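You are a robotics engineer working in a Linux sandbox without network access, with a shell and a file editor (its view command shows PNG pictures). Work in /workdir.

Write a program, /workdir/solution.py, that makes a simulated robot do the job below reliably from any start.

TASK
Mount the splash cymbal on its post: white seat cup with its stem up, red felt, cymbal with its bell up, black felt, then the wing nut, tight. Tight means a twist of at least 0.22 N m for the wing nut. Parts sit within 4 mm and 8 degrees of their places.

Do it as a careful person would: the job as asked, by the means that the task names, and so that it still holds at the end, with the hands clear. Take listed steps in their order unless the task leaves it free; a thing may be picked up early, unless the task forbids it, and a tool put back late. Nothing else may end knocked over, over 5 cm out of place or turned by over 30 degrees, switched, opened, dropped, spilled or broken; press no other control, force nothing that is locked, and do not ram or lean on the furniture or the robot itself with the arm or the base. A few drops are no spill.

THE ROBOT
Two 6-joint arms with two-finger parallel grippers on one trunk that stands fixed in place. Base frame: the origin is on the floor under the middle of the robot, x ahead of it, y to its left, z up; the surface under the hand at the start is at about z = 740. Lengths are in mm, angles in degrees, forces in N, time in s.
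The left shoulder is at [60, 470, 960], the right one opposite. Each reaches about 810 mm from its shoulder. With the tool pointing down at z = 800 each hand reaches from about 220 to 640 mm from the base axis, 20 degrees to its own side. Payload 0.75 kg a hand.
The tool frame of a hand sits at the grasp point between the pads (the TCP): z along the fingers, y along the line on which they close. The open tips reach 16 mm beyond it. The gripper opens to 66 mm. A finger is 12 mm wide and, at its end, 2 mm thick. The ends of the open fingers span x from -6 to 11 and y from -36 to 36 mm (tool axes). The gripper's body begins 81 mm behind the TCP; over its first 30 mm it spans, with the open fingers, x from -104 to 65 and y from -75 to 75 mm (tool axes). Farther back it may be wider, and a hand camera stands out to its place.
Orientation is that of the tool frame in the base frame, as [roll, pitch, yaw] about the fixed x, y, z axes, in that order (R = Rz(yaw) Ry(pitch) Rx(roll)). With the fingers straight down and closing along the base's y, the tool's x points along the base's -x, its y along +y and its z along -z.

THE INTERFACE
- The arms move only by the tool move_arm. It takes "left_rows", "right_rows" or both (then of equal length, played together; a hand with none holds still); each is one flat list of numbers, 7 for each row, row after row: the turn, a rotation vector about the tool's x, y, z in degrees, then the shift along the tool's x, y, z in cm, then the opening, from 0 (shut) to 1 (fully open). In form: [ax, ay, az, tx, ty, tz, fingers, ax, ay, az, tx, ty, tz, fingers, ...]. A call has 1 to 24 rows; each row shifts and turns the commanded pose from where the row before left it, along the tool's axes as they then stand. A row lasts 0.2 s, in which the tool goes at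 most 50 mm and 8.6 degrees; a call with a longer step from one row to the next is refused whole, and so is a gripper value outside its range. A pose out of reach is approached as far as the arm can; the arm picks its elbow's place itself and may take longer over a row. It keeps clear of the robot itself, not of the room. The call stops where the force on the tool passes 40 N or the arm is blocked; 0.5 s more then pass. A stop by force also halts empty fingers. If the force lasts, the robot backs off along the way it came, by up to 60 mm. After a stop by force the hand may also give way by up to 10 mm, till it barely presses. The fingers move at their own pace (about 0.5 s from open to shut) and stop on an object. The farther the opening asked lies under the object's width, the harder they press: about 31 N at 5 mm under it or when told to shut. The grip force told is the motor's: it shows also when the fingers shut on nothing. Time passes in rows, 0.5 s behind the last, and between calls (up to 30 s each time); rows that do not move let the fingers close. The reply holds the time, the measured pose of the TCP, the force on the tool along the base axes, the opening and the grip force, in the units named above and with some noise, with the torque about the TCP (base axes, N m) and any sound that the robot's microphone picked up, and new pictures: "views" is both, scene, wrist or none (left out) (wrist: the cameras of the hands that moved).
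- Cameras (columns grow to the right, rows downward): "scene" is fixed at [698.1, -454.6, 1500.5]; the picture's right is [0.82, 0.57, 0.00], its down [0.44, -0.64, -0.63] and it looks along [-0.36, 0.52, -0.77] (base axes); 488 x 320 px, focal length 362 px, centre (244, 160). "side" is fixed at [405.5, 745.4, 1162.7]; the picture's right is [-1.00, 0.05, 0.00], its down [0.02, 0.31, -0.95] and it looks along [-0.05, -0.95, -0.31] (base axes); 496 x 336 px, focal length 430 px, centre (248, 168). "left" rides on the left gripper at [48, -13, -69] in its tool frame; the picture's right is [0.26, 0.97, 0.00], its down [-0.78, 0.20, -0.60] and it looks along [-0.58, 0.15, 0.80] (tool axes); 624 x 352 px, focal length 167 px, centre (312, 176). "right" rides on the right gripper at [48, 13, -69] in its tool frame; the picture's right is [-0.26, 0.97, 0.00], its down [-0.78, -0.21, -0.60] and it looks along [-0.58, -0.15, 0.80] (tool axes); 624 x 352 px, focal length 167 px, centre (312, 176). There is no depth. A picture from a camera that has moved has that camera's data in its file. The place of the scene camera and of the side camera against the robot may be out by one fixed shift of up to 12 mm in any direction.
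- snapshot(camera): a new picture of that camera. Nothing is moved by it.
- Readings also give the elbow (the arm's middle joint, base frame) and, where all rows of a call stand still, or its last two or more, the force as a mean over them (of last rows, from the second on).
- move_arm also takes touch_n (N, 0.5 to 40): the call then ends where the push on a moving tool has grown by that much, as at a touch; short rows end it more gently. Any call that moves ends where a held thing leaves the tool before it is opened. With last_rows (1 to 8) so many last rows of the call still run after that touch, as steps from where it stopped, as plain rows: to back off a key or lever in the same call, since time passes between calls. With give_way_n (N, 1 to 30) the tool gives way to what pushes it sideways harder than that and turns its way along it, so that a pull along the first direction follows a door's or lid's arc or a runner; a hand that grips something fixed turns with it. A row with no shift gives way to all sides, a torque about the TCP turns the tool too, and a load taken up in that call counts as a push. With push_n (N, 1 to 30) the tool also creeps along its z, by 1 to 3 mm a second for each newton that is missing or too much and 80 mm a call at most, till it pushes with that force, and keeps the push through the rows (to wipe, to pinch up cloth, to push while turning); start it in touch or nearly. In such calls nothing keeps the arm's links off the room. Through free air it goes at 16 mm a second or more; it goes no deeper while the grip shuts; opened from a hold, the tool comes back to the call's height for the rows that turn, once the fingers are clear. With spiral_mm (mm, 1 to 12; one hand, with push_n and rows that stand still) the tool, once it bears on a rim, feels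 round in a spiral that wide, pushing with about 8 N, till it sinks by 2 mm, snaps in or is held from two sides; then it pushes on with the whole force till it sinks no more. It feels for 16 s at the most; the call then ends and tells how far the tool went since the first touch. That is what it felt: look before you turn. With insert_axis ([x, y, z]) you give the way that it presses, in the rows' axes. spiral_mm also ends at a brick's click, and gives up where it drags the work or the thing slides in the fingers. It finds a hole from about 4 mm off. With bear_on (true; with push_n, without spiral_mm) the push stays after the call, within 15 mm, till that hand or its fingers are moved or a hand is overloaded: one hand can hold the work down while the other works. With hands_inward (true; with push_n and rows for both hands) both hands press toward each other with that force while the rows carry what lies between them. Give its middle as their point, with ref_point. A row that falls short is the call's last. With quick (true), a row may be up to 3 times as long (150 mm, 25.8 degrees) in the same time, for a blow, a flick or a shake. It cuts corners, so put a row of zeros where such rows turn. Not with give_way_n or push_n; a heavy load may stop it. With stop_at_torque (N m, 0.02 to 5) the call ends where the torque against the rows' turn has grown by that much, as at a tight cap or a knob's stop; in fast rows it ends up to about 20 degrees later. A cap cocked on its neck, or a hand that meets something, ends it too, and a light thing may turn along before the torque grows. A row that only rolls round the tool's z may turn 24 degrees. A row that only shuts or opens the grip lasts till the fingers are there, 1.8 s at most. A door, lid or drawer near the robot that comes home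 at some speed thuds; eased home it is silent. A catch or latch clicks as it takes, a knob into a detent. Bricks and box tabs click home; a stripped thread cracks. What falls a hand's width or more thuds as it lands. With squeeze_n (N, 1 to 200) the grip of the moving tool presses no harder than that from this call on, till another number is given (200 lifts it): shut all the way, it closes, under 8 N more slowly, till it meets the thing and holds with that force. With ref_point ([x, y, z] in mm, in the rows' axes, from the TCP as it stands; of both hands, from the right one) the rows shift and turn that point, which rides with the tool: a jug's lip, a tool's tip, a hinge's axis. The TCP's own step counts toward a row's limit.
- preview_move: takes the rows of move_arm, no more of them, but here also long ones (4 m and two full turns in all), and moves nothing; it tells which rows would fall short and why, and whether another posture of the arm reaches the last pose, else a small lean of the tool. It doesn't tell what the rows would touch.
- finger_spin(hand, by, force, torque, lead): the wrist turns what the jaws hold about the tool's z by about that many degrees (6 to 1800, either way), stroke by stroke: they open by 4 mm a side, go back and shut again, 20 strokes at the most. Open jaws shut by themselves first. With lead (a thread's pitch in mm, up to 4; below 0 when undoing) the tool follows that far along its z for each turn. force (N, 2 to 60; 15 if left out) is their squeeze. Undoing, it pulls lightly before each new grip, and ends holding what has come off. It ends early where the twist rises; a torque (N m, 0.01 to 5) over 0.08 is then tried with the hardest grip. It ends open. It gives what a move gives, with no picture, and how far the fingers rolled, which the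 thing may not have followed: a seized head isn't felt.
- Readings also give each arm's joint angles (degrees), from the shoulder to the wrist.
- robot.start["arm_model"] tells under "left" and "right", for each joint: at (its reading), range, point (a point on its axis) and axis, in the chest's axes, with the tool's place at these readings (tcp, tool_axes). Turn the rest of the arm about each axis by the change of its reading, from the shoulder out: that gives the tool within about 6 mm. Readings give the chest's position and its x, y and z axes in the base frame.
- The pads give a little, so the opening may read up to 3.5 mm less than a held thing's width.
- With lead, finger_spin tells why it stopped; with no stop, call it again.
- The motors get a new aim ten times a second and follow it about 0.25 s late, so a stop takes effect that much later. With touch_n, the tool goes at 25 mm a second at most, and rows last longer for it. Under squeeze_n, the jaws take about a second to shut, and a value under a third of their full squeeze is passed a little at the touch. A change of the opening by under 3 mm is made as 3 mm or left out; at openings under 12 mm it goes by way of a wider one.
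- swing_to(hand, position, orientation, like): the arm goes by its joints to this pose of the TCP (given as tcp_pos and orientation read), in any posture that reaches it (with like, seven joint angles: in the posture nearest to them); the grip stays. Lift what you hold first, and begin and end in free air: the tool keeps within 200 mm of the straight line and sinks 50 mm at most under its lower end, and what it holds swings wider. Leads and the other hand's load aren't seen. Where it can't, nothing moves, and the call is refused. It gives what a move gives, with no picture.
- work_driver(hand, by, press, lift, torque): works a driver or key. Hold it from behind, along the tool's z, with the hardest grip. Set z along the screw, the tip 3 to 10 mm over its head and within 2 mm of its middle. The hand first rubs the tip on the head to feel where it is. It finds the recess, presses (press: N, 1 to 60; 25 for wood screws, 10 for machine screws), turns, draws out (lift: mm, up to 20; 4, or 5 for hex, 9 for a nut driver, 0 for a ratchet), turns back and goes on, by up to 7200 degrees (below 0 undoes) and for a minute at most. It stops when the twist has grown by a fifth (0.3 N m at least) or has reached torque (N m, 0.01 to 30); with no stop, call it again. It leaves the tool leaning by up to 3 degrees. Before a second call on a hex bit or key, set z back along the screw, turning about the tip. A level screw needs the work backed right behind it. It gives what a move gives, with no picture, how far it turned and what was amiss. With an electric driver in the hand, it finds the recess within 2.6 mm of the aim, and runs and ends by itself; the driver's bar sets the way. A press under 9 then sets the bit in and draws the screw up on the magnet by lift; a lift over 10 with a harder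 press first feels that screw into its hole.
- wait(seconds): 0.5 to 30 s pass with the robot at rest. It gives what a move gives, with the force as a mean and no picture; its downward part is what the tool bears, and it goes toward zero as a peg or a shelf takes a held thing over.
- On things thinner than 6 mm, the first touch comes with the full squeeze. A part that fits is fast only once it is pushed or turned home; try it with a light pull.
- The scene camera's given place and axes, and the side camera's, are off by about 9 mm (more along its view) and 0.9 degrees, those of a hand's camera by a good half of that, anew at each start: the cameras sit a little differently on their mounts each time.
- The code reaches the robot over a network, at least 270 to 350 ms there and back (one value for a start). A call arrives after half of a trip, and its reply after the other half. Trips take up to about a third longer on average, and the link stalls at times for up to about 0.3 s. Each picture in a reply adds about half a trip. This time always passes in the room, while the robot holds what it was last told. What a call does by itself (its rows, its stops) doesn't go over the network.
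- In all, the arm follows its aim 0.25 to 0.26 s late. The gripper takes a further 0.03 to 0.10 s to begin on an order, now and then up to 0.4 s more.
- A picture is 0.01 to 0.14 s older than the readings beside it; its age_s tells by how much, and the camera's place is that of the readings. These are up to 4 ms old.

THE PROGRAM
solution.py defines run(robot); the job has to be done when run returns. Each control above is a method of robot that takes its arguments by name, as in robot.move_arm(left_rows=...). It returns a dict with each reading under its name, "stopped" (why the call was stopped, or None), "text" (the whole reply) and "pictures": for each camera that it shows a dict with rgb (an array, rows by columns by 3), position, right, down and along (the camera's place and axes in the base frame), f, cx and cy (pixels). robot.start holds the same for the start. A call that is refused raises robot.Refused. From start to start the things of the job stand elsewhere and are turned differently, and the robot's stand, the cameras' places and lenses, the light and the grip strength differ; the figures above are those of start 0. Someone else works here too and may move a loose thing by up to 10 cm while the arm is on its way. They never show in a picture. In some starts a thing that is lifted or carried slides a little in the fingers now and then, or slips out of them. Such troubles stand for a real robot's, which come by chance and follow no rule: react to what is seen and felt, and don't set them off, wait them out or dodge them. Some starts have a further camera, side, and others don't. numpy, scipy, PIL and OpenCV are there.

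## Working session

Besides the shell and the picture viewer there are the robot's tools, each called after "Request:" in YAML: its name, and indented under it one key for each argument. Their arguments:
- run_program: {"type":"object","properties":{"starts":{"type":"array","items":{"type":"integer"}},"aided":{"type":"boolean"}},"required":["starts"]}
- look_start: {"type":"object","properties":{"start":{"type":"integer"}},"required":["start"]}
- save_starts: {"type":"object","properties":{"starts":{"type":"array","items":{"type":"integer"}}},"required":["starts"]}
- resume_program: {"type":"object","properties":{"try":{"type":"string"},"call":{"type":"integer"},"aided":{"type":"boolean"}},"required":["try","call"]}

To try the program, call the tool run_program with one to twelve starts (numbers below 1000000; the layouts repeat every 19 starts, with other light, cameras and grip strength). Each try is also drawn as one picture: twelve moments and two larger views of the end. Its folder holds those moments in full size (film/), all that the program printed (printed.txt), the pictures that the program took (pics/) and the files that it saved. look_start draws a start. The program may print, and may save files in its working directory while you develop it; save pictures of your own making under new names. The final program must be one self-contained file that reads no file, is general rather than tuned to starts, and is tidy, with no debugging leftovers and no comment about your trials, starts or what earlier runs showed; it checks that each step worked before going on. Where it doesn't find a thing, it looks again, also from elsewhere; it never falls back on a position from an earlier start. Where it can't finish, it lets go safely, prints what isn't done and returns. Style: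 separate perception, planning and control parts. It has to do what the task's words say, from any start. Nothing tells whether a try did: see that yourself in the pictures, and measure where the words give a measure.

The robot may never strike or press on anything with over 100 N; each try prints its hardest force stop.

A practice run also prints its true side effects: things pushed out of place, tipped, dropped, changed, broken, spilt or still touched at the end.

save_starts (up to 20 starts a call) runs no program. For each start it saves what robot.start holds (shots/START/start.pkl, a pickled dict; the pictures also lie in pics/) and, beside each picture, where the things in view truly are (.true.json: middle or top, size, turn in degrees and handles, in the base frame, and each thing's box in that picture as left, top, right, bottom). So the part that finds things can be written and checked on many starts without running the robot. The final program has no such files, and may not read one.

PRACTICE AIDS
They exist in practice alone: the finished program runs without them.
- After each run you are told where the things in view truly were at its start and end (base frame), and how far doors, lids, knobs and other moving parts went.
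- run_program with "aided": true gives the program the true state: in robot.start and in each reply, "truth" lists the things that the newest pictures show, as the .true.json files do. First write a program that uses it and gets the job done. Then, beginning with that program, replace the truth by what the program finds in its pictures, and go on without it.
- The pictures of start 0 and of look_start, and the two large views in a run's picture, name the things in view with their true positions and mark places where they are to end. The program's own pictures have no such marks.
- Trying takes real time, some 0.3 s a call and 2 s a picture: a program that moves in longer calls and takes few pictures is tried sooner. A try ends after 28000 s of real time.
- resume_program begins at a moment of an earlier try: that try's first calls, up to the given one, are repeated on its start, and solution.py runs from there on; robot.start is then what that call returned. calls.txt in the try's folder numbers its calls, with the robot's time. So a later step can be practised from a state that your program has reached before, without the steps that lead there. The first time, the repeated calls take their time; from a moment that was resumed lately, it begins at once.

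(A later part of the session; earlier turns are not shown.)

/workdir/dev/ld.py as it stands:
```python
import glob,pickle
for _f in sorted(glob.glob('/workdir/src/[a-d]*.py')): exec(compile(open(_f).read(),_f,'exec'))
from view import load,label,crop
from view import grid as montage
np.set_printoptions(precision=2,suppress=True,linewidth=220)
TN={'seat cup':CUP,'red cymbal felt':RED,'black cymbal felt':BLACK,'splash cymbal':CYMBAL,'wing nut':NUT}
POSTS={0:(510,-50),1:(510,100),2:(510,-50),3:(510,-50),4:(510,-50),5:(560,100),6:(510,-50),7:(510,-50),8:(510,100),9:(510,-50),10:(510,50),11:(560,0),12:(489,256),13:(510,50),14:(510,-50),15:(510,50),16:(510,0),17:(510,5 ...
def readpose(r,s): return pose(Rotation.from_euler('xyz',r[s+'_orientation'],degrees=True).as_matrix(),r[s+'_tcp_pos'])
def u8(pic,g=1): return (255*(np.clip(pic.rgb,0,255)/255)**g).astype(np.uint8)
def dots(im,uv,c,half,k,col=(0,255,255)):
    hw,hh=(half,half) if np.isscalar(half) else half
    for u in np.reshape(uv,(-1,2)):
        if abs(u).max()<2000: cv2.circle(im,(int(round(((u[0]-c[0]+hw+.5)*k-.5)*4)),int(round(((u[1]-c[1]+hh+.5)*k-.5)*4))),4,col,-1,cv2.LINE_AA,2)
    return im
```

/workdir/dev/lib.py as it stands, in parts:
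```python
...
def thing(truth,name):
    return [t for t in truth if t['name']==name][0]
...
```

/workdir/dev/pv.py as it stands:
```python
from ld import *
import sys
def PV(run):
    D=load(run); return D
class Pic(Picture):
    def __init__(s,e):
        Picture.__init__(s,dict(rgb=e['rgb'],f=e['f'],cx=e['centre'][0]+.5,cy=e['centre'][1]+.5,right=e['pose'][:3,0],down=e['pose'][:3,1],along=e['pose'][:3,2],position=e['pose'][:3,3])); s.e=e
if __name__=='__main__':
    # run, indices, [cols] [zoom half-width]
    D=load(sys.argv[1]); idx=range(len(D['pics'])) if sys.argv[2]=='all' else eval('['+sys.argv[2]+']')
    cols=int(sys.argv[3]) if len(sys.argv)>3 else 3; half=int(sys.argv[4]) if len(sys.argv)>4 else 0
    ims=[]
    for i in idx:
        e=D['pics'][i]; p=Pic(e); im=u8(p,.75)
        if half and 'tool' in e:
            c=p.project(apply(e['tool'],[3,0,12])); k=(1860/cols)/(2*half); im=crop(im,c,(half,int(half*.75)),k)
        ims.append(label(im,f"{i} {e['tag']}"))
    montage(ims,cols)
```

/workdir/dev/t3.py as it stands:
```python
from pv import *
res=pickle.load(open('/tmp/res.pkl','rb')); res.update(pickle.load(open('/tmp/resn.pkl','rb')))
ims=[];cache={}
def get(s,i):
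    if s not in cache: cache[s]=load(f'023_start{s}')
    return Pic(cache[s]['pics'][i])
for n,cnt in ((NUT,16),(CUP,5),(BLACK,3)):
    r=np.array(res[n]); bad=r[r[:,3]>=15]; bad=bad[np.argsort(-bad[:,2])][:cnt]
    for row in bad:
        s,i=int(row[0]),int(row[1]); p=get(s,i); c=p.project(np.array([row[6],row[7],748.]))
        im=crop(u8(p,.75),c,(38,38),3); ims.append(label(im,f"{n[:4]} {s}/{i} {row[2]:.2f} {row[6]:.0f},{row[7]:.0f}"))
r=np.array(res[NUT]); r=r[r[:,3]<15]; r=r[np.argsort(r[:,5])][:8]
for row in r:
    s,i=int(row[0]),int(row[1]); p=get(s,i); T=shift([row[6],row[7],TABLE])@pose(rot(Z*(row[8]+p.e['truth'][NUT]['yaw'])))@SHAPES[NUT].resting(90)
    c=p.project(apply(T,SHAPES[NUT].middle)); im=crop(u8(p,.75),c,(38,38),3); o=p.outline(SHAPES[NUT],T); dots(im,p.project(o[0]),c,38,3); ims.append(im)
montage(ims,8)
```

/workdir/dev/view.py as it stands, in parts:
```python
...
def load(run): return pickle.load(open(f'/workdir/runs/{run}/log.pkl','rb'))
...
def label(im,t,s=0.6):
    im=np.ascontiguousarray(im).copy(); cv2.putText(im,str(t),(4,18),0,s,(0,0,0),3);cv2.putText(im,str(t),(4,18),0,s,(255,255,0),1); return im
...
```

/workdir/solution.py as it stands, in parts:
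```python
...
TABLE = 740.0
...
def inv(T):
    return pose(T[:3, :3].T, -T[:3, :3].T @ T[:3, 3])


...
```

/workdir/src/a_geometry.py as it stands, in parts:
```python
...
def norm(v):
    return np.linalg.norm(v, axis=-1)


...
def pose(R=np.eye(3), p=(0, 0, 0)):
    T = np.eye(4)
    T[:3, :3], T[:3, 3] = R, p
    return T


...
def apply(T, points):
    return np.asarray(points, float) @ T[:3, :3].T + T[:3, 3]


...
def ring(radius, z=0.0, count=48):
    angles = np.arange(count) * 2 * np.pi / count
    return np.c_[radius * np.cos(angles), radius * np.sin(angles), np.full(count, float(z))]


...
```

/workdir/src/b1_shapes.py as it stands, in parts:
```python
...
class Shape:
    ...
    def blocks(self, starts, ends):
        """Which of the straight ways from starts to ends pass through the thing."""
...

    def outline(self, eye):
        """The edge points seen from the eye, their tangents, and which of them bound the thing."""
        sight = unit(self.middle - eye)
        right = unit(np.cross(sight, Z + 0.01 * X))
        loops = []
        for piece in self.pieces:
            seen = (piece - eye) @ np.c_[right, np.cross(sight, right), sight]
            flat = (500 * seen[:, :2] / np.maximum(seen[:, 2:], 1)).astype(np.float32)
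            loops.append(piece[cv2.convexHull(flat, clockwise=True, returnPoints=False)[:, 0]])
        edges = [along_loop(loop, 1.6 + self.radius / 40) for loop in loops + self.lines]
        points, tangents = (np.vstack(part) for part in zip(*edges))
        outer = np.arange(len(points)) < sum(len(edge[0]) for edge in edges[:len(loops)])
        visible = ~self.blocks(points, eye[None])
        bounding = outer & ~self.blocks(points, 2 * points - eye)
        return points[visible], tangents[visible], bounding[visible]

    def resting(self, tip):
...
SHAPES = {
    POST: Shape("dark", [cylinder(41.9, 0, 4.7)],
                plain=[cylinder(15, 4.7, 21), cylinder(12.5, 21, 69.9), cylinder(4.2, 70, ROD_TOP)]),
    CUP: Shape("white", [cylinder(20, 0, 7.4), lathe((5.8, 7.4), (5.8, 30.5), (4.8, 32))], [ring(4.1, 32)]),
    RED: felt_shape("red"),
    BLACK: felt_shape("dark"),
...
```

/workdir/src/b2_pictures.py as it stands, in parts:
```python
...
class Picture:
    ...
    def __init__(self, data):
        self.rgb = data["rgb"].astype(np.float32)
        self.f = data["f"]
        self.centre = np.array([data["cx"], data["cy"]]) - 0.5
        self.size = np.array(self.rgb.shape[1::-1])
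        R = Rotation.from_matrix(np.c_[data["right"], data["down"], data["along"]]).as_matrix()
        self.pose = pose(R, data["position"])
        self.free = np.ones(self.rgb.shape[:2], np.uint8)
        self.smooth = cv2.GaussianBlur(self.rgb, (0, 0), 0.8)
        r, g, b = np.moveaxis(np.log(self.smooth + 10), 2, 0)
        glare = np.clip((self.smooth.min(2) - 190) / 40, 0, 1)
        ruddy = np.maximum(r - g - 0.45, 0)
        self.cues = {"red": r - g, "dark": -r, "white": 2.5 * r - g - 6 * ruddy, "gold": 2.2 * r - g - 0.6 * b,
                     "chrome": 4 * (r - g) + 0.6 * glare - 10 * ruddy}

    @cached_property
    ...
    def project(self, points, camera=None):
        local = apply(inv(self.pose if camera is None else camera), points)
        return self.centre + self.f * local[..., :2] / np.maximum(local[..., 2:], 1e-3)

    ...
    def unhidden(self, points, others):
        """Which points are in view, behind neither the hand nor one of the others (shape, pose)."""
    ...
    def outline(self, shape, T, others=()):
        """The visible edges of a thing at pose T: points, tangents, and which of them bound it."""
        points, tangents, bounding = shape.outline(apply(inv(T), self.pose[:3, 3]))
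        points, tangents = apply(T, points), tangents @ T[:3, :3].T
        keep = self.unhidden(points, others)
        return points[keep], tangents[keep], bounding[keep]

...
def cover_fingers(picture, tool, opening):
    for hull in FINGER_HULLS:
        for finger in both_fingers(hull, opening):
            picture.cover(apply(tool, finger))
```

View /workdir/v/a.png

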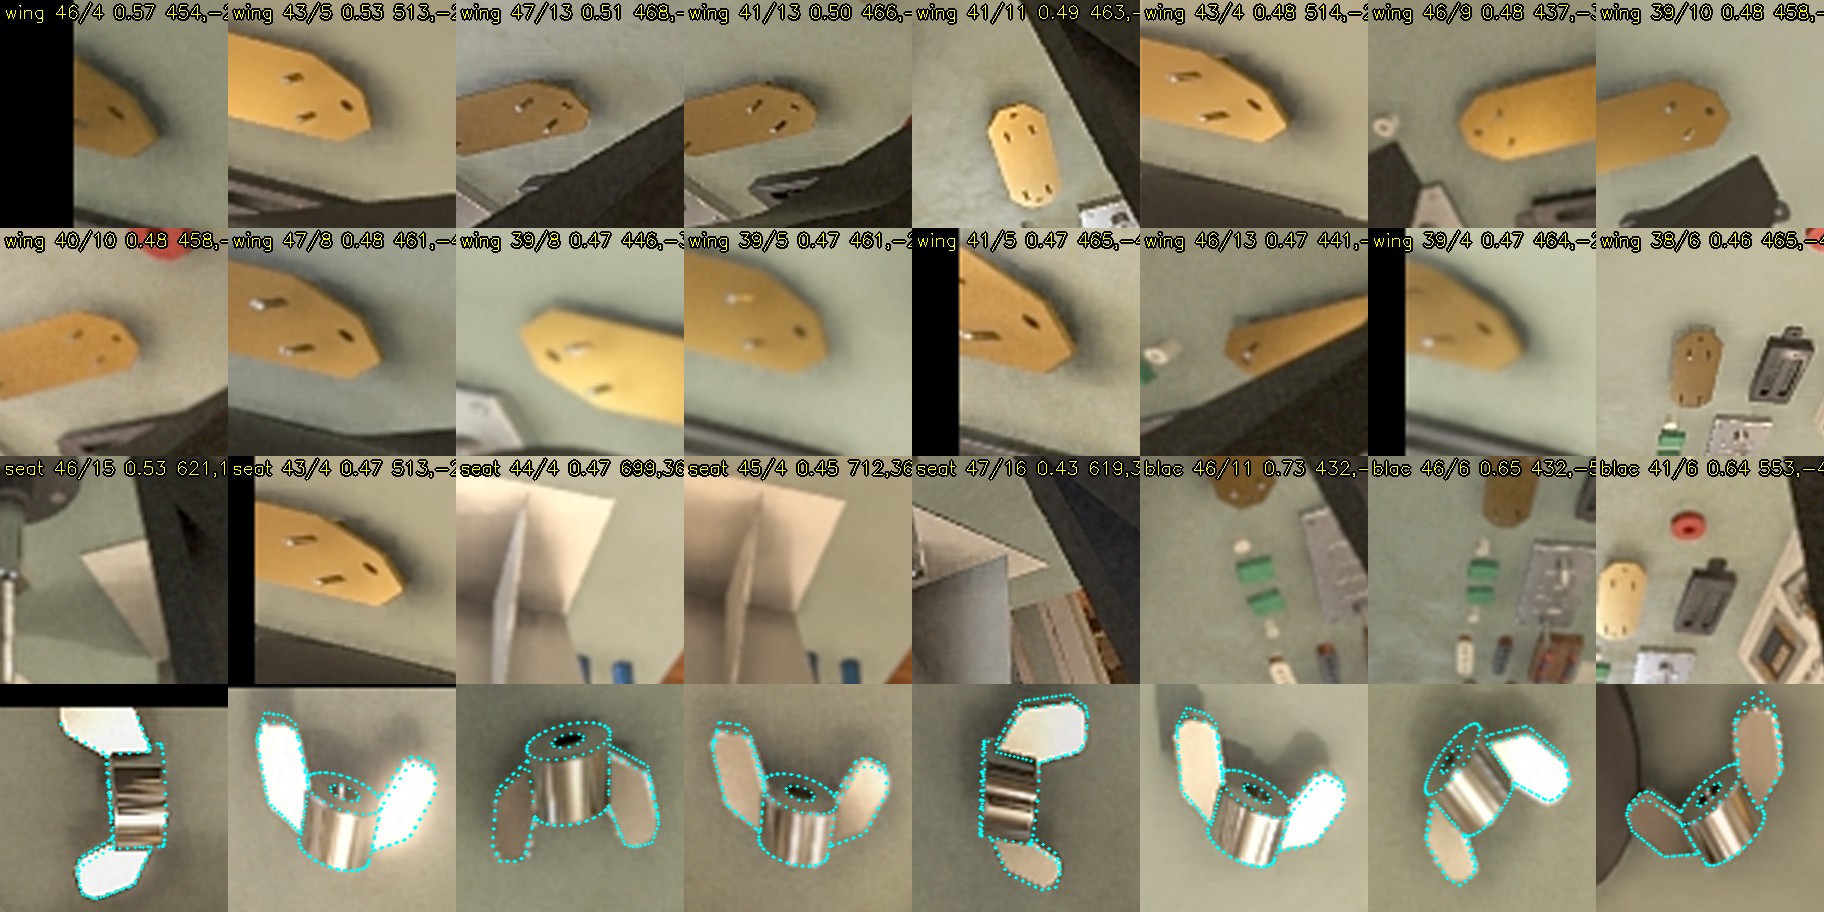

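```bash
cd /workdir; python - <<'EOF'
s=open('src/b2_pictures.py').read()
s=s.replace('''        ruddy = np.maximum(r - g - 0.45, 0)
        self.cues = {"red": r - g, "dark": -r, "white": 2.5 * r - g - 6 * ruddy, "gold": 2.2 * r - g - 0.6 * b,
                     "chrome": 4 * (r - g) + 0.6 * glare - 10 * ruddy}
''','''        vivid = np.maximum(r - b - 0.7, 0)
        self.cues = {"red": r - g, "dark": -r, "white": 2.5 * r - g - 7 * vivid, "gold": 2.2 * r - g - 0.6 * b,
                     "chrome": 4 * (r - g) + 0.6 * glare - 12 * vivid}
''')
s=s.replace("shape.outline(apply(inv(T), self.pose[:3, 3]))","shape.outline(apply(inv(T), self.pose[:3, 3]), T[2, :3])")
open('src/b2_pictures.py','w').write(s)
s=open('src/b1_shapes.py').read()
s=s.replace('''    def outline(self, eye):
        """The edge points seen from the eye, their tangents, and which of them bound the thing."""
''','''    def contains(self, points):
        return np.any([(points @ planes[:, :3].T + planes[:, 3] < 0.4).all(1) for planes in self.solids], axis=0)

    def outline(self, eye, up):
        """The edge points seen from the eye, their tangents, and which of them bound the thing.

        Chrome mirrors the table in its sides, so only the edges of its upper faces count.
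        """
''')
s=s.replace('''        visible = ~self.blocks(points, eye[None])
''','''        visible = ~self.blocks(points, eye[None])
        if self.cue == "chrome":
            visible &= ~self.contains(points + 3 * up)
''')
open('src/b1_shapes.py','w').write(s)
EOF
cd dev; export OMP_NUM_THREADS=1; (python t2.py '[NUT]' /tmp/resn.pkl > /tmp/n.txt &) ; python t2.py '[BLACK,CUP]' /tmp/res.pkl; while pgrep -f t2.py >/dev/null; do sleep 3; done; cat /tmp/n.txt; python t3.py
```

```text
24.4113929271698
black felt hits 81 [0.89 0.9  0.92 0.96 0.98] false 37 [0.6  0.63 0.64 0.65 0.73] missed visible 0
seat cup hits 78 [0.43 0.57 0.72 0.8  0.97] false 50 [0.41 0.42 0.43 0.45 0.53] missed visible 0
84.6579520702362
wing nut hits 79 [0.35 0.4  0.51 0.56 0.74] false 24 [0.45 0.52 0.6  0.61 0.69] missed visible 6
0.8:0.56:1:1 0.8:0.58:0:1 0.8:0.57:0:2 0.8:0.52:0:2 0.8:0.59:1:0 0.9:0.70:0:1 0.9:0.65:0:1 0.9:0.63:1:1 0.9:0.61:1:2 0.9:0.52:0:1 1.1:0.51:0:2 1.2:0.60:0:2 1.2:0.67:-1:1 1.2:0.61:-2:2 1.2:0.63:0:0 1.2:0.54:0:1 1.2:0.53:2:1 1.2:0.40:0:1 1.2:0.60:0:2 1.4:0.46:0:2 1.4:0.52:0:2 1.5:0.52:-2:1 1.5:0.67:0:0 1.5:0.57:-1:2 1.5:0.62:0:1 1.5:0.53:2:0 1.5:0.38:-1:1 1.5:0.52:1:1 1.5:0.62:0:2 1.5:0.52:1:1 1.5:0.59:-4:0 1.6:0.56:0:1 1.6:0.55:-3:1 1.6:0.56:1:3 1.6:0.41:101:9 1.6:0.65:-5:1 1.6:0.58:1:1 1.6:0.58:-3:2 1.7:0.57:2:2 1.7:0.58:-1:1 1.7:0.57:-4:0 1.7:0.58:2:2 1.7:0.63:0:1 1.7:0.61:0:1 1.8:0.41:1:1 1.8:0.55:3:1 1.8:0.58:0:0 1.9:0.39:0:2 1.9:0.54:0:1 1.9:0.42:-2:1 1.9:0.47:0:2 1.9:0.45:2:2 1.9:0.56:0:1 1.9:0.65:0:1 1.9:0.58:-2:2 1.9:0.50:1:2 1.9:0.57:-1:0 1.9:0.45:-1:3 1.9:0.51:1:2 1.9:0.59:0:1 1.9:0.61:-3:1 2.0:0.55:2:1 2.0:0.51:0:0 2.0:0.49:1:1 2.0:0.70:1:0 2.0:0.62:0:2 2.0:0.62:-1:1 2.1:0.62:3:2 2.1:0.35:-1:3 2.2:0.74:0:0 2.3:0.47:-3:2 2.3:0.51:-1:2 2.4:0.49:0:2 2.4:0.59:-1:2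 2.5:0.35:-2:1 2.5:0.47:-3:1 2.6:0.52:3:2 2.7:0.58:-4:1 2.8:0.44:2:1
```

View /workdir/v/a.png

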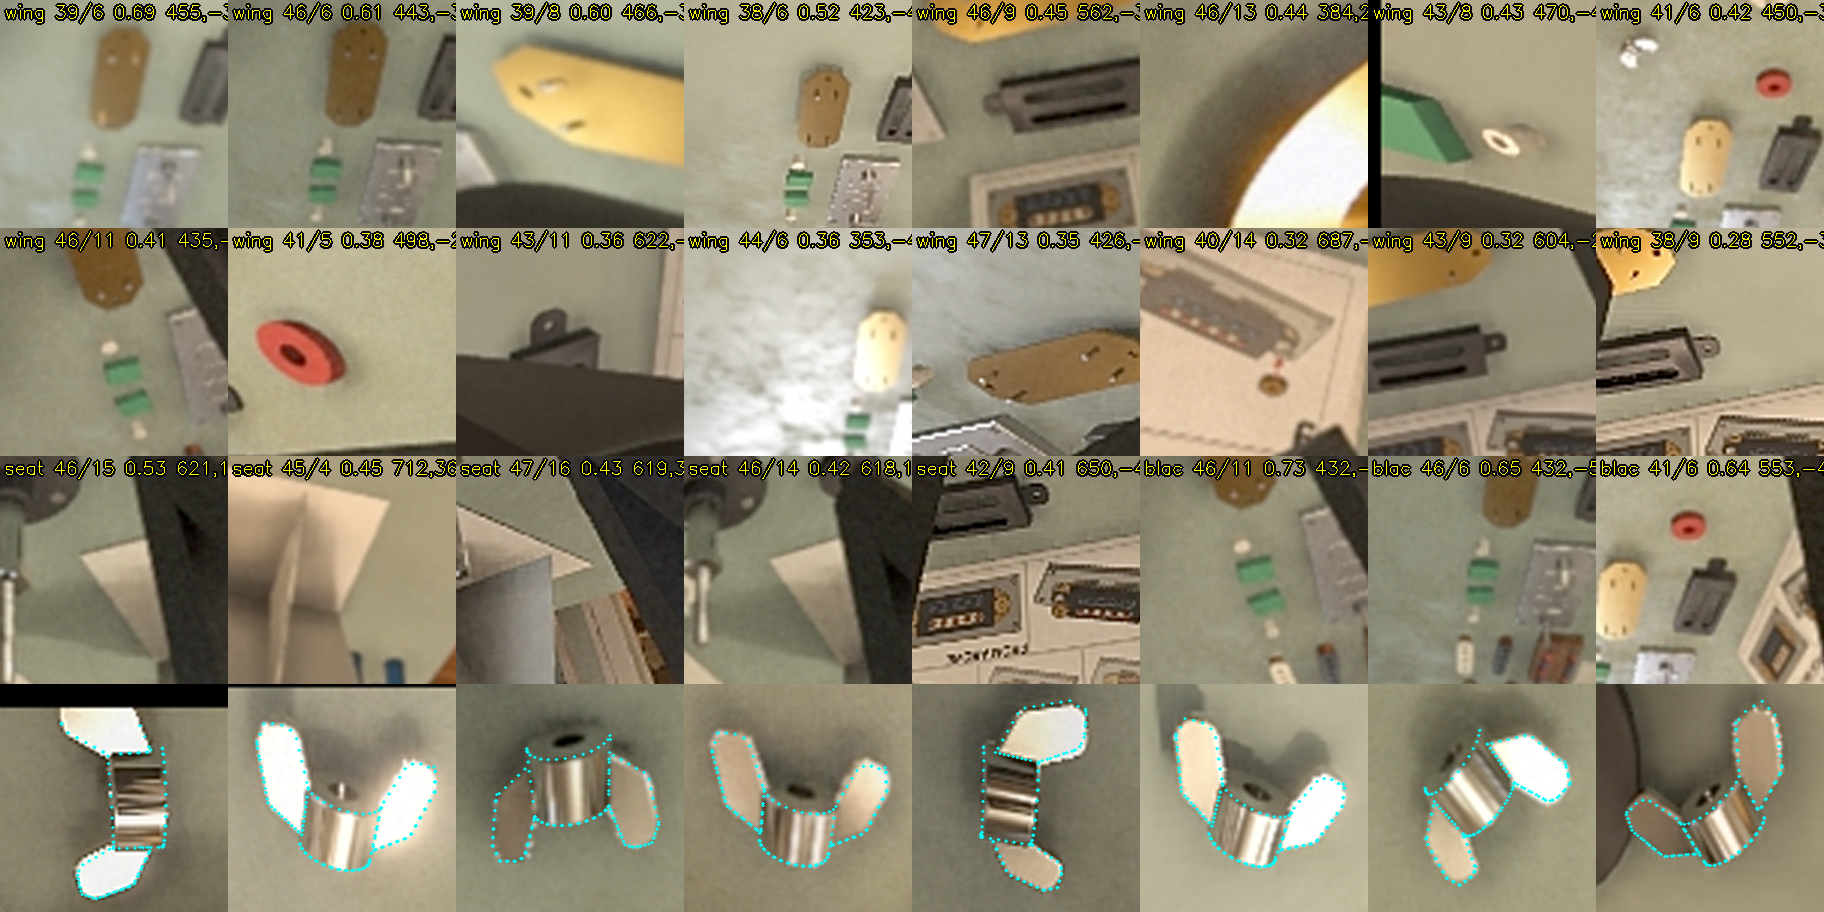

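```bash
cd /workdir; python - <<'EOF'
s=open('src/b2_pictures.py').read()
s=s.replace("vivid = np.maximum(r - b - 0.7, 0)","vivid = cv2.dilate(np.maximum(r - b - 0.75, 0), np.ones((3, 3)))")
open('src/b2_pictures.py','w').write(s)
EOF
cd dev; export OMP_NUM_THREADS=1; (python t2.py '[NUT]' /tmp/resn.pkl > /tmp/n.txt &) ; python t2.py '[CUP]' /tmp/res.pkl; python pv.py 023_start38 '0,1,2,3,4,5,6,7,8,9,10,11' 3; while pgrep -f t2.py >/dev/null; do sleep 3; done; head -2 /tmp/n.txt
```

```text
14.991211414337158
seat cup hits 78 [0.43 0.57 0.72 0.8  0.97] false 49 [0.41 0.42 0.43 0.45 0.53] missed visible 0
91.3299651145935
wing nut hits 78 [0.29 0.38 0.51 0.57 0.74] false 24 [0.47 0.47 0.53 0.55 0.69] missed visible 4
```

View /workdir/v/a.png

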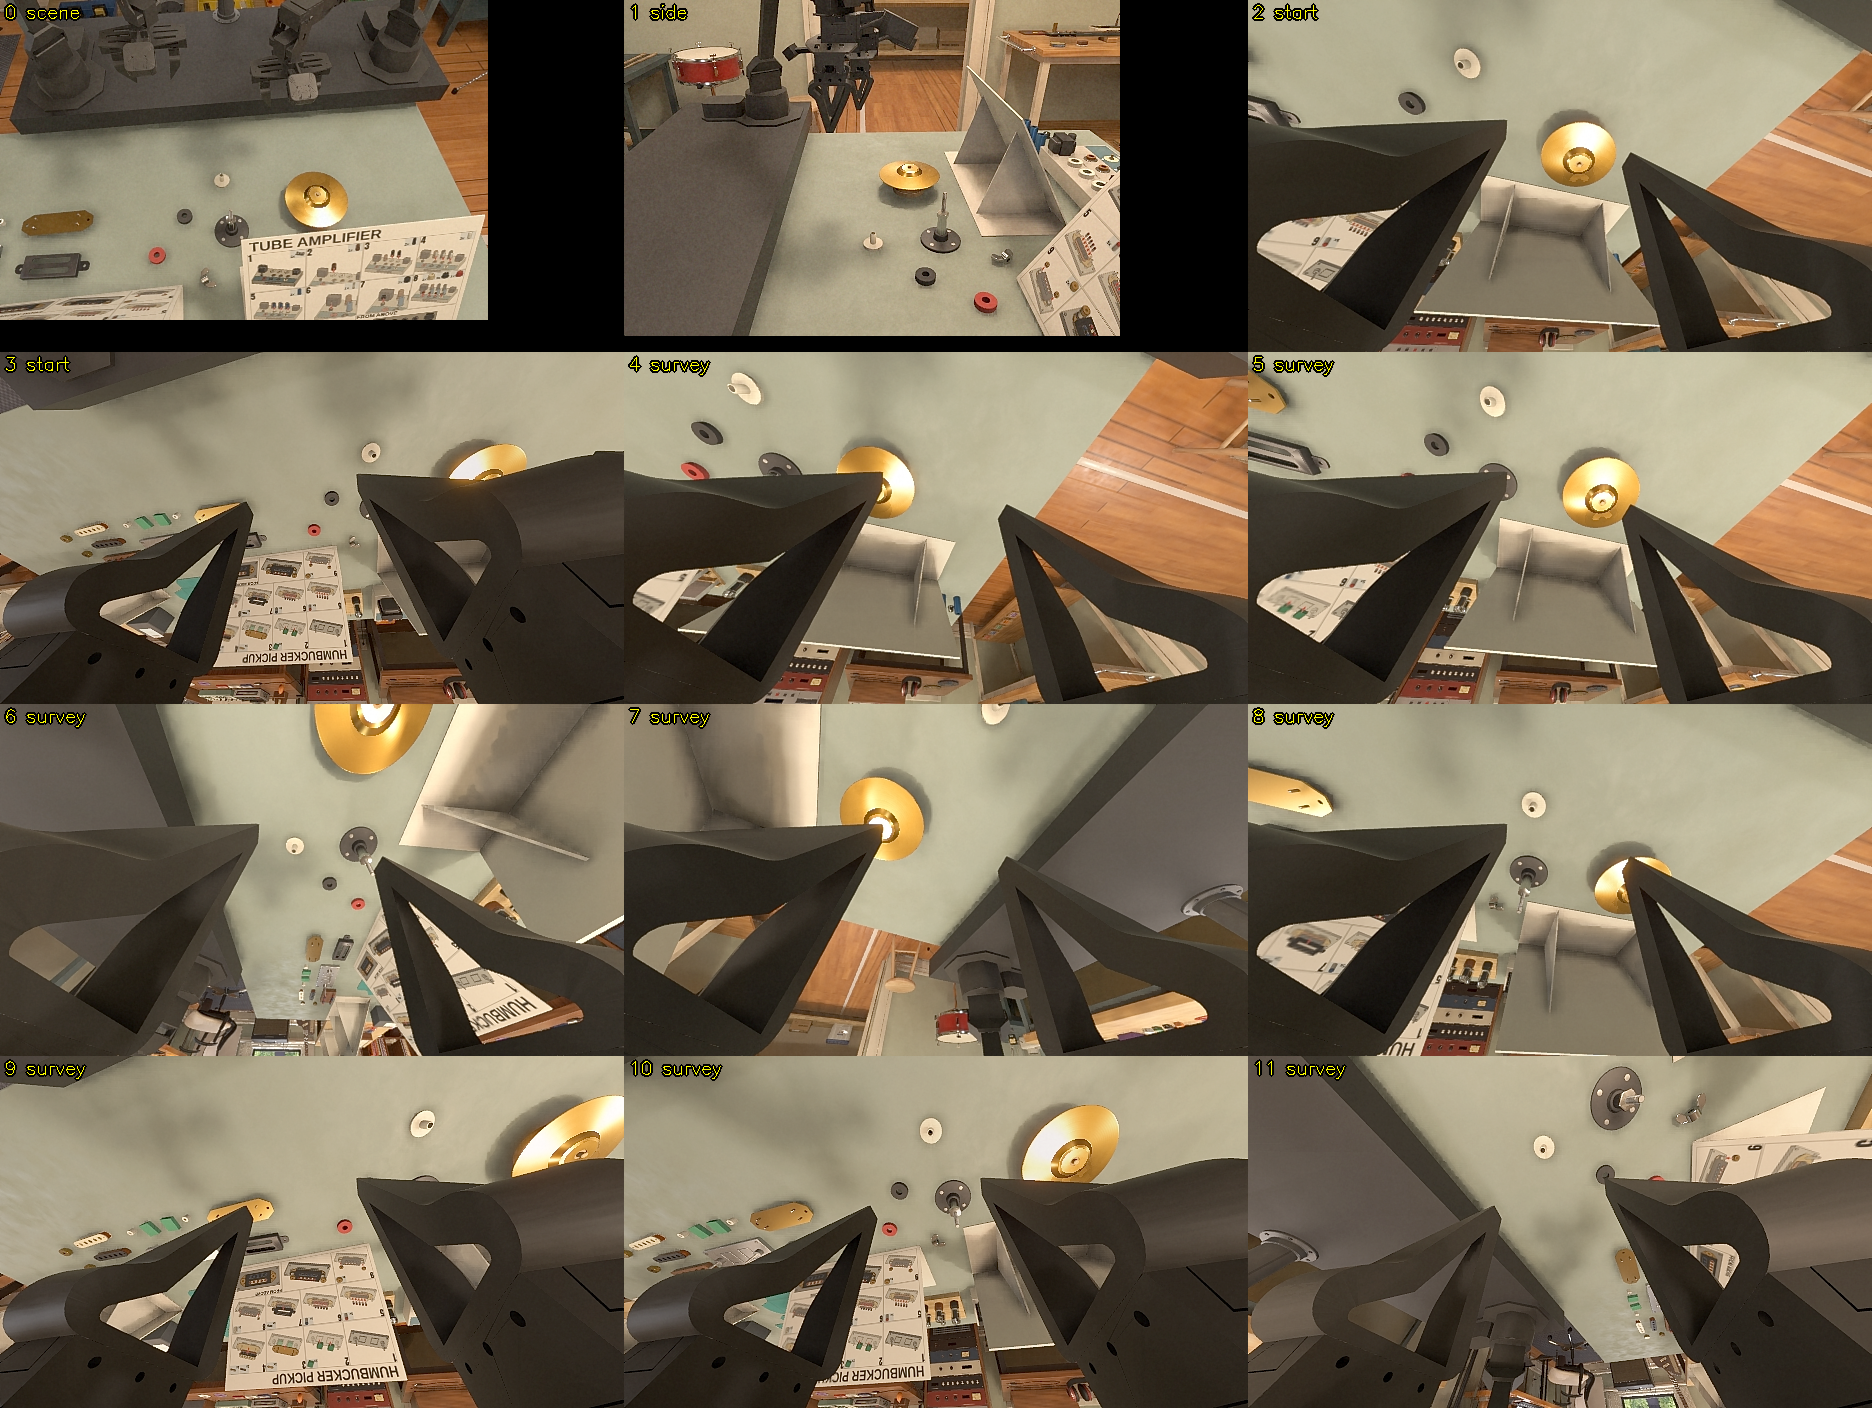

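```bash
cd /workdir/dev; cat > t4.py <<'EOF'
from pv import *
def bare_table(picture, things):
    seeds=np.vstack([ring(shape.radius+k,TABLE,12)+np.r_[T[:2,3],0] for shape,T in things for k in (15,40)])
    seeds=seeds[picture.unhidden(seeds,things)]
    if len(seeds)<10: return np.zeros_like(picture.free)
    u,v=picture.project(seeds).round().astype(int).T
    logs=np.log(cv2.GaussianBlur(picture.rgb,(0,0),1.3)+10)
    hue=logs[...,::2]-logs[...,1:2]
    slope=np.hypot(*(cv2.Sobel(logs[...,1],-1,*order,scale=1/8) for order in ((1,0),(0,1))))
    plain=(norm(hue-np.median(hue[v,u],axis=0))<0.09)&(slope<0.03)&(picture.free>0)
    plain=cv2.erode(plain.astype(np.uint8),np.ones((3,3)))
    labels=cv2.connectedComponents(plain,connectivity=4)[1]
    votes=np.bincount(labels[v,u],minlength=labels.max()+1); votes[0]=0
    return cv2.dilate((votes>=5)[labels].astype(np.uint8),np.ones((5,5)))&picture.free
if __name__=='__main__':
  ims=[]
  for s,i in eval(sys.argv[1]):
    e=load(f'023_start{s}')['pics'][i]; p=Pic(e); cover_fingers(p,e['tool'],e['opening'])
    m=bare_table(p,[(SHAPES[k],T) for k,T in e['places'].items()])
    im=u8(p,.8); im[m>0]=(im[m>0]*[.5,.6,1.3]).clip(0,255); ims.append(label(im,f'{s}/{i}'))
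  montage(ims,3)
EOF
python t4.py '[(38,5),(38,6),(39,7),(40,10),(41,6),(42,11),(43,12),(44,5),(45,6),(46,10),(47,8),(44,12)]'
```

```text
(no output)
```

View /workdir/v/a.png

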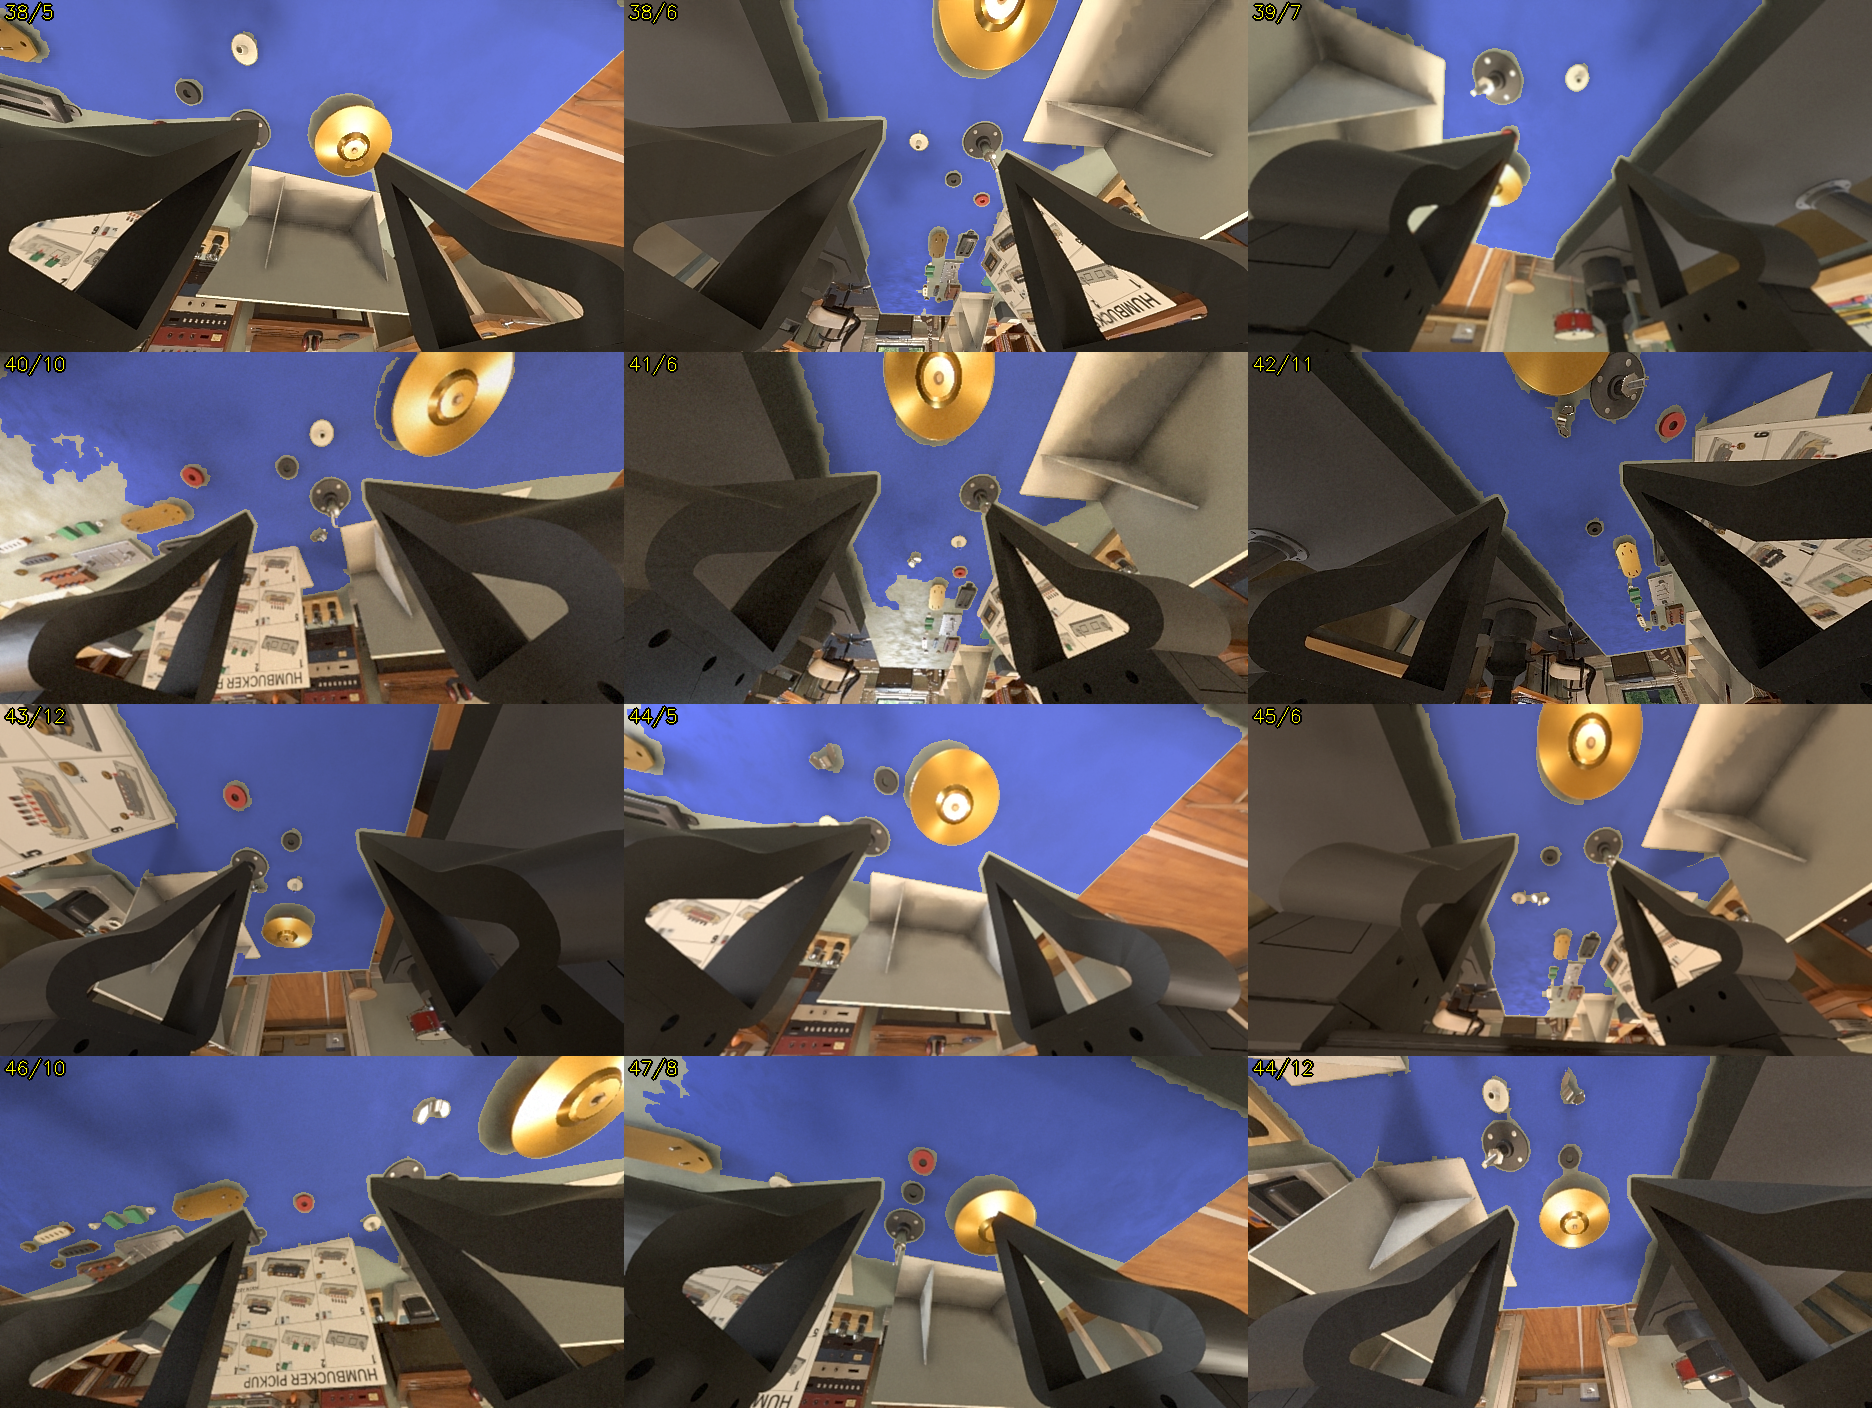

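```bash
cd /workdir; sed -n 1,12p solution.py; grep -c visible_outline solution.py
```

```text
"""Mount a splash cymbal on its post: seat cup, red felt, cymbal, black felt, wing nut.

Parts of this file, in order: geometry, perception, planning, control, the job.
Lengths are in mm and angles in degrees; a pose is a 4 x 4 matrix.
"""
from dataclasses import dataclass
from itertools import product

import cv2
import numpy as np
from scipy.spatial.transform import Rotation

4
```

Request:
run_program:
  starts: [48,49,50,51,52,53,54,55,56]
  aided: true

```text
start 48: the program ran to its end; ended at 42 s after 33 calls; force stops 0; side effects: none; picture: runs/024_start48/film.png
truly, at the start (base frame, mm): seat cup middle [475.0, -29.0, 756.0], turned -168.0 degrees; red cymbal felt middle [437.0, -123.0, 746.0], turned 44.0 degrees; splash cymbal middle [386.0, 237.0, 794.0], turned -105.0 degrees; black cymbal felt middle [518.0, -148.0, 746.0], turned -63.0 degrees; wing nut middle [357.0, -26.0, 750.0], turned 26.0 degrees; cymbal rest middle [386.0, 237.0, 775.0], turned -105.0 degrees; brass base plate middle [450.0, -365.0, 761.0], turned -90.0 degrees; plate rest middle [450.0, -365.0, 747.0], turned -90.0 degrees
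truly, at the end (base frame, mm): seat cup middle [475.0, -29.0, 756.0], turned -168.0 degrees; red cymbal felt middle [437.0, -123.0, 746.0], turned 44.0 degrees; splash cymbal middle [386.0, 237.0, 794.0], turned -105.0 degrees; black cymbal felt middle [518.0, -148.0, 746.0], turned -63.0 degrees; wing nut middle [357.0, -26.0, 750.0], turned 26.0 degrees; cymbal rest middle [386.0, 237.0, 775.0], turned -105.0 degrees; brass base plate middle [450.0, -365.0, 761.0], turned -90.0 degrees; plate rest middle [450.0, -365.0, 747.0], turned -90.0 degrees; pickup cover middle [555.0, -365.0, 748.0], turned -93.0 degrees

start 49: the program ran to its end; ended at 48 s after 34 calls; force stops 0; side effects: none; picture: runs/024_start49/film.png
truly, at the start (base frame, mm): seat cup middle [425.0, -221.0, 756.0], turned 179.0 degrees; red cymbal felt middle [416.0, -61.0, 746.0], turned -175.0 degrees; splash cymbal middle [538.0, 202.0, 794.0], turned -84.0 degrees; black cymbal felt middle [429.0, -150.0, 746.0], turned -163.0 degrees; wing nut middle [494.0, 73.0, 750.0], turned -152.0 degrees; cymbal rest middle [538.0, 202.0, 775.0], turned -84.0 degrees; brass base plate middle [500.0, -415.0, 761.0], turned -90.0 degrees
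truly, at the end (base frame, mm): seat cup middle [425.0, -221.0, 756.0], turned 179.0 degrees; red cymbal felt middle [416.0, -61.0, 746.0], turned -175.0 degrees; splash cymbal middle [538.0, 202.0, 794.0], turned -84.0 degrees; black cymbal felt middle [429.0, -150.0, 746.0], turned -163.0 degrees; wing nut middle [494.0, 73.0, 750.0], turned -152.0 degrees; cymbal rest middle [538.0, 202.0, 775.0], turned -84.0 degrees; amplifier leaflet middle [746.0, 220.0, 873.0], turned 90.0 degrees; brass base plate middle [500.0, -415.0, 761.0], turned -90.0 degrees; plate rest middle [500.0, -415.0, 747.0], turned -90.0 degrees; white spacer middle [480.0, -555.0, 747.0], turned -90.0 degrees; pickup cover middle [605.0, -415.0, 748.0], turned -93.0 degrees

start 50: the program ran to its end; ended at 46 s after 34 calls; force stops 0; side effects: none; picture: runs/024_start50/film.png
truly, at the start (base frame, mm): seat cup middle [477.0, 92.0, 756.0], turned -12.0 degrees; red cymbal felt middle [575.0, 138.0, 746.0], turned -35.0 degrees; splash cymbal middle [352.0, 319.0, 794.0], turned -8.0 degrees; black cymbal felt middle [384.0, 3.0, 746.0], turned -98.0 degrees; wing nut middle [554.0, 239.0, 750.0], turned 116.0 degrees; amplifier leaflet middle [443.0, 542.0, 873.0], turned 135.0 degrees; cymbal rest middle [352.0, 319.0, 775.0], turned -8.0 degrees
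truly, at the end (base frame, mm): seat cup middle [477.0, 92.0, 756.0], turned -12.0 degrees; red cymbal felt middle [575.0, 138.0, 746.0], turned -35.0 degrees; splash cymbal middle [352.0, 319.0, 794.0], turned -8.0 degrees; black cymbal felt middle [384.0, 3.0, 746.0], turned -98.0 degrees; wing nut middle [554.0, 239.0, 750.0], turned 116.0 degrees; cymbal rest middle [352.0, 319.0, 775.0], turned -8.0 degrees; amplifier leaflet middle [443.0, 542.0, 873.0], turned 135.0 degrees; pickup leaflet middle [851.0, 172.0, 873.0], turned -45.0 degrees; power tube middle [807.0, 487.0, 794.0], turned 135.0 degrees

start 51: the program ran to its end; ended at 43 s after 33 calls; force stops 0; side effects: none; picture: runs/024_start51/film.png
truly, at the start (base frame, mm): seat cup middle [377.0, -6.0, 756.0], turned 104.0 degrees; red cymbal felt middle [506.0, -121.0, 746.0], turned 159.0 degrees; splash cymbal middle [427.0, 150.0, 794.0], turned -115.0 degrees; black cymbal felt middle [412.0, -193.0, 746.0], turned 36.0 degrees; wing nut middle [426.0, -77.0, 750.0], turned 175.0 degrees; cymbal rest middle [427.0, 150.0, 775.0], turned -115.0 degrees; brass base plate middle [450.0, -365.0, 761.0], turned -90.0 degrees; amplifier leaflet middle [696.0, 270.0, 873.0], turned 90.0 degrees; pickup cover middle [555.0, -365.0, 748.0], turned -93.0 degrees
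truly, at the end (base frame, mm): seat cup middle [377.0, -6.0, 756.0], turned 104.0 degrees; red cymbal felt middle [506.0, -121.0, 746.0], turned 159.0 degrees; splash cymbal middle [427.0, 150.0, 794.0], turned -115.0 degrees; black cymbal felt middle [412.0, -193.0, 746.0], turned 36.0 degrees; wing nut middle [426.0, -77.0, 750.0], turned 175.0 degrees; brass base plate middle [450.0, -365.0, 761.0], turned -90.0 degrees; cymbal rest middle [427.0, 150.0, 775.0], turned -115.0 degrees; pickup cover middle [555.0, -365.0, 748.0], turned -93.0 degrees; pickup leaflet middle [724.0, -280.0, 873.0], turned -90.0 degrees

start 52: the program ran to its end; ended at 46 s after 33 calls; force stops 0; side effects: none; picture: runs/024_start52/film.png
truly, at the start (base frame, mm): seat cup middle [547.0, -144.0, 756.0], turned -152.0 degrees; red cymbal felt middle [535.0, 81.0, 746.0], turned -132.0 degrees; splash cymbal middle [421.0, 124.0, 794.0], turned -88.0 degrees; black cymbal felt middle [415.0, -120.0, 746.0], turned 125.0 degrees; wing nut middle [421.0, -209.0, 750.0], turned -53.0 degrees; cymbal rest middle [421.0, 124.0, 775.0], turned -88.0 degrees; amplifier leaflet middle [696.0, 170.0, 873.0], turned 90.0 degrees
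truly, at the end (base frame, mm): seat cup middle [547.0, -144.0, 756.0], turned -152.0 degrees; red cymbal felt middle [535.0, 81.0, 746.0], turned -132.0 degrees; splash cymbal middle [421.0, 124.0, 794.0], turned -88.0 degrees; black cymbal felt middle [415.0, -120.0, 746.0], turned 125.0 degrees; wing nut middle [421.0, -209.0, 750.0], turned -53.0 degrees; brass base plate middle [450.0, -465.0, 761.0], turned -90.0 degrees; pickup cover middle [555.0, -465.0, 748.0], turned -93.0 degrees; pickup leaflet middle [724.0, -380.0, 873.0], turned -90.0 degrees; cymbal rest middle [421.0, 124.0, 775.0], turned -88.0 degrees

start 53: the program ran to its end; ended at 44 s after 33 calls; force stops 0; side effects: none; picture: runs/024_start53/film.png
truly, at the start (base frame, mm): seat cup middle [415.0, 145.0, 756.0], turned -88.0 degrees; red cymbal felt middle [431.0, 11.0, 746.0], turned 23.0 degrees; splash cymbal middle [469.0, 251.0, 794.0], turned -122.0 degrees; black cymbal felt middle [319.0, -160.0, 746.0], turned 13.0 degrees; wing nut middle [438.0, -69.0, 750.0], turned 33.0 degrees; cymbal rest middle [469.0, 251.0, 775.0], turned -122.0 degrees; brass base plate middle [450.0, -365.0, 761.0], turned -90.0 degrees; pickup cover middle [555.0, -365.0, 748.0], turned -93.0 degrees
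truly, at the end (base frame, mm): seat cup middle [415.0, 145.0, 756.0], turned -88.0 degrees; red cymbal felt middle [431.0, 11.0, 746.0], turned 23.0 degrees; splash cymbal middle [469.0, 251.0, 794.0], turned -122.0 degrees; black cymbal felt middle [319.0, -160.0, 746.0], turned 13.0 degrees; wing nut middle [438.0, -69.0, 750.0], turned 33.0 degrees; brass base plate middle [450.0, -365.0, 761.0], turned -90.0 degrees; pickup cover middle [555.0, -365.0, 748.0], turned -93.0 degrees; cymbal rest middle [469.0, 251.0, 775.0], turned -122.0 degrees; pickup leaflet middle [724.0, -280.0, 873.0], turned -90.0 degrees; white spacer middle [430.0, -505.0, 747.0], turned -90.0 degrees

start 54: the program ran to its end; ended at 46 s after 33 calls; force stops 0; side effects: none; picture: runs/024_start54/film.png
truly, at the start (base frame, mm): seat cup middle [363.0, 117.0, 756.0], turned 12.0 degrees; red cymbal felt middle [320.0, -216.0, 746.0], turned -152.0 degrees; splash cymbal middle [486.0, 177.0, 794.0], turned -91.0 degrees; black cymbal felt middle [371.0, -32.0, 746.0], turned 61.0 degrees; wing nut middle [497.0, -147.0, 750.0], turned 86.0 degrees; cymbal rest middle [486.0, 177.0, 775.0], turned -91.0 degrees; brass base plate middle [450.0, -415.0, 761.0], turned -90.0 degrees; amplifier leaflet middle [696.0, 220.0, 873.0], turned 90.0 degrees; pickup cover middle [555.0, -415.0, 748.0], turned -93.0 degrees
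truly, at the end (base frame, mm): seat cup middle [363.0, 117.0, 756.0], turned 12.0 degrees; red cymbal felt middle [320.0, -216.0, 746.0], turned -152.0 degrees; splash cymbal middle [486.0, 177.0, 794.0], turned -91.0 degrees; black cymbal felt middle [371.0, -32.0, 746.0], turned 61.0 degrees; wing nut middle [497.0, -147.0, 750.0], turned 86.0 degrees; brass base plate middle [450.0, -415.0, 761.0], turned -90.0 degrees; pickup cover middle [555.0, -415.0, 748.0], turned -93.0 degrees; pickup leaflet middle [724.0, -330.0, 873.0], turned -90.0 degrees; cymbal rest middle [486.0, 177.0, 775.0], turned -91.0 degrees

start 55: the program ran to its end; ended at 44 s after 33 calls; force stops 0; side effects: none; picture: runs/024_start55/film.png
truly, at the start (base frame, mm): seat cup middle [542.0, -27.0, 756.0], turned 106.0 degrees; red cymbal felt middle [414.0, -43.0, 746.0], turned -131.0 degrees; splash cymbal middle [468.0, 237.0, 794.0], turned -104.0 degrees; black cymbal felt middle [407.0, -183.0, 746.0], turned 85.0 degrees; wing nut middle [477.0, -61.0, 750.0], turned -106.0 degrees; cymbal rest middle [468.0, 237.0, 775.0], turned -104.0 degrees; brass base plate middle [450.0, -365.0, 761.0], turned -90.0 degrees
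truly, at the end (base frame, mm): seat cup middle [542.0, -27.0, 756.0], turned 106.0 degrees; red cymbal felt middle [414.0, -43.0, 746.0], turned -131.0 degrees; splash cymbal middle [468.0, 237.0, 794.0], turned -104.0 degrees; black cymbal felt middle [407.0, -183.0, 746.0], turned 85.0 degrees; wing nut middle [477.0, -61.0, 750.0], turned -106.0 degrees; brass base plate middle [450.0, -365.0, 761.0], turned -90.0 degrees; pickup cover middle [555.0, -365.0, 748.0], turned -93.0 degrees; pickup leaflet middle [724.0, -280.0, 873.0], turned -90.0 degrees; cymbal rest middle [468.0, 237.0, 775.0], turned -104.0 degrees

start 56: the program ran to its end; ended at 45 s after 33 calls; force stops 0; side effects: none; picture: runs/024_start56/film.png
truly, at the start (base frame, mm): seat cup middle [503.0, 135.0, 756.0], turned -179.0 degrees; red cymbal felt middle [396.0, -167.0, 746.0], turned -135.0 degrees; splash cymbal middle [452.0, 277.0, 794.0], turned -75.0 degrees; black cymbal felt middle [538.0, -54.0, 746.0], turned -135.0 degrees; wing nut middle [444.0, -71.0, 750.0], turned -139.0 degrees; cymbal rest middle [452.0, 277.0, 775.0], turned -75.0 degrees
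truly, at the end (base frame, mm): seat cup middle [503.0, 135.0, 756.0], turned -179.0 degrees; red cymbal felt middle [396.0, -167.0, 746.0], turned -135.0 degrees; splash cymbal middle [452.0, 277.0, 794.0], turned -75.0 degrees; black cymbal felt middle [538.0, -54.0, 746.0], turned -135.0 degrees; wing nut middle [444.0, -71.0, 750.0], turned -139.0 degrees; brass base plate middle [450.0, -365.0, 761.0], turned -90.0 degrees; cymbal rest middle [452.0, 277.0, 775.0], turned -75.0 degrees; pickup cover middle [555.0, -365.0, 748.0], turned -93.0 degrees; pickup leaflet middle [724.0, -280.0, 873.0], turned -90.0 degrees
```

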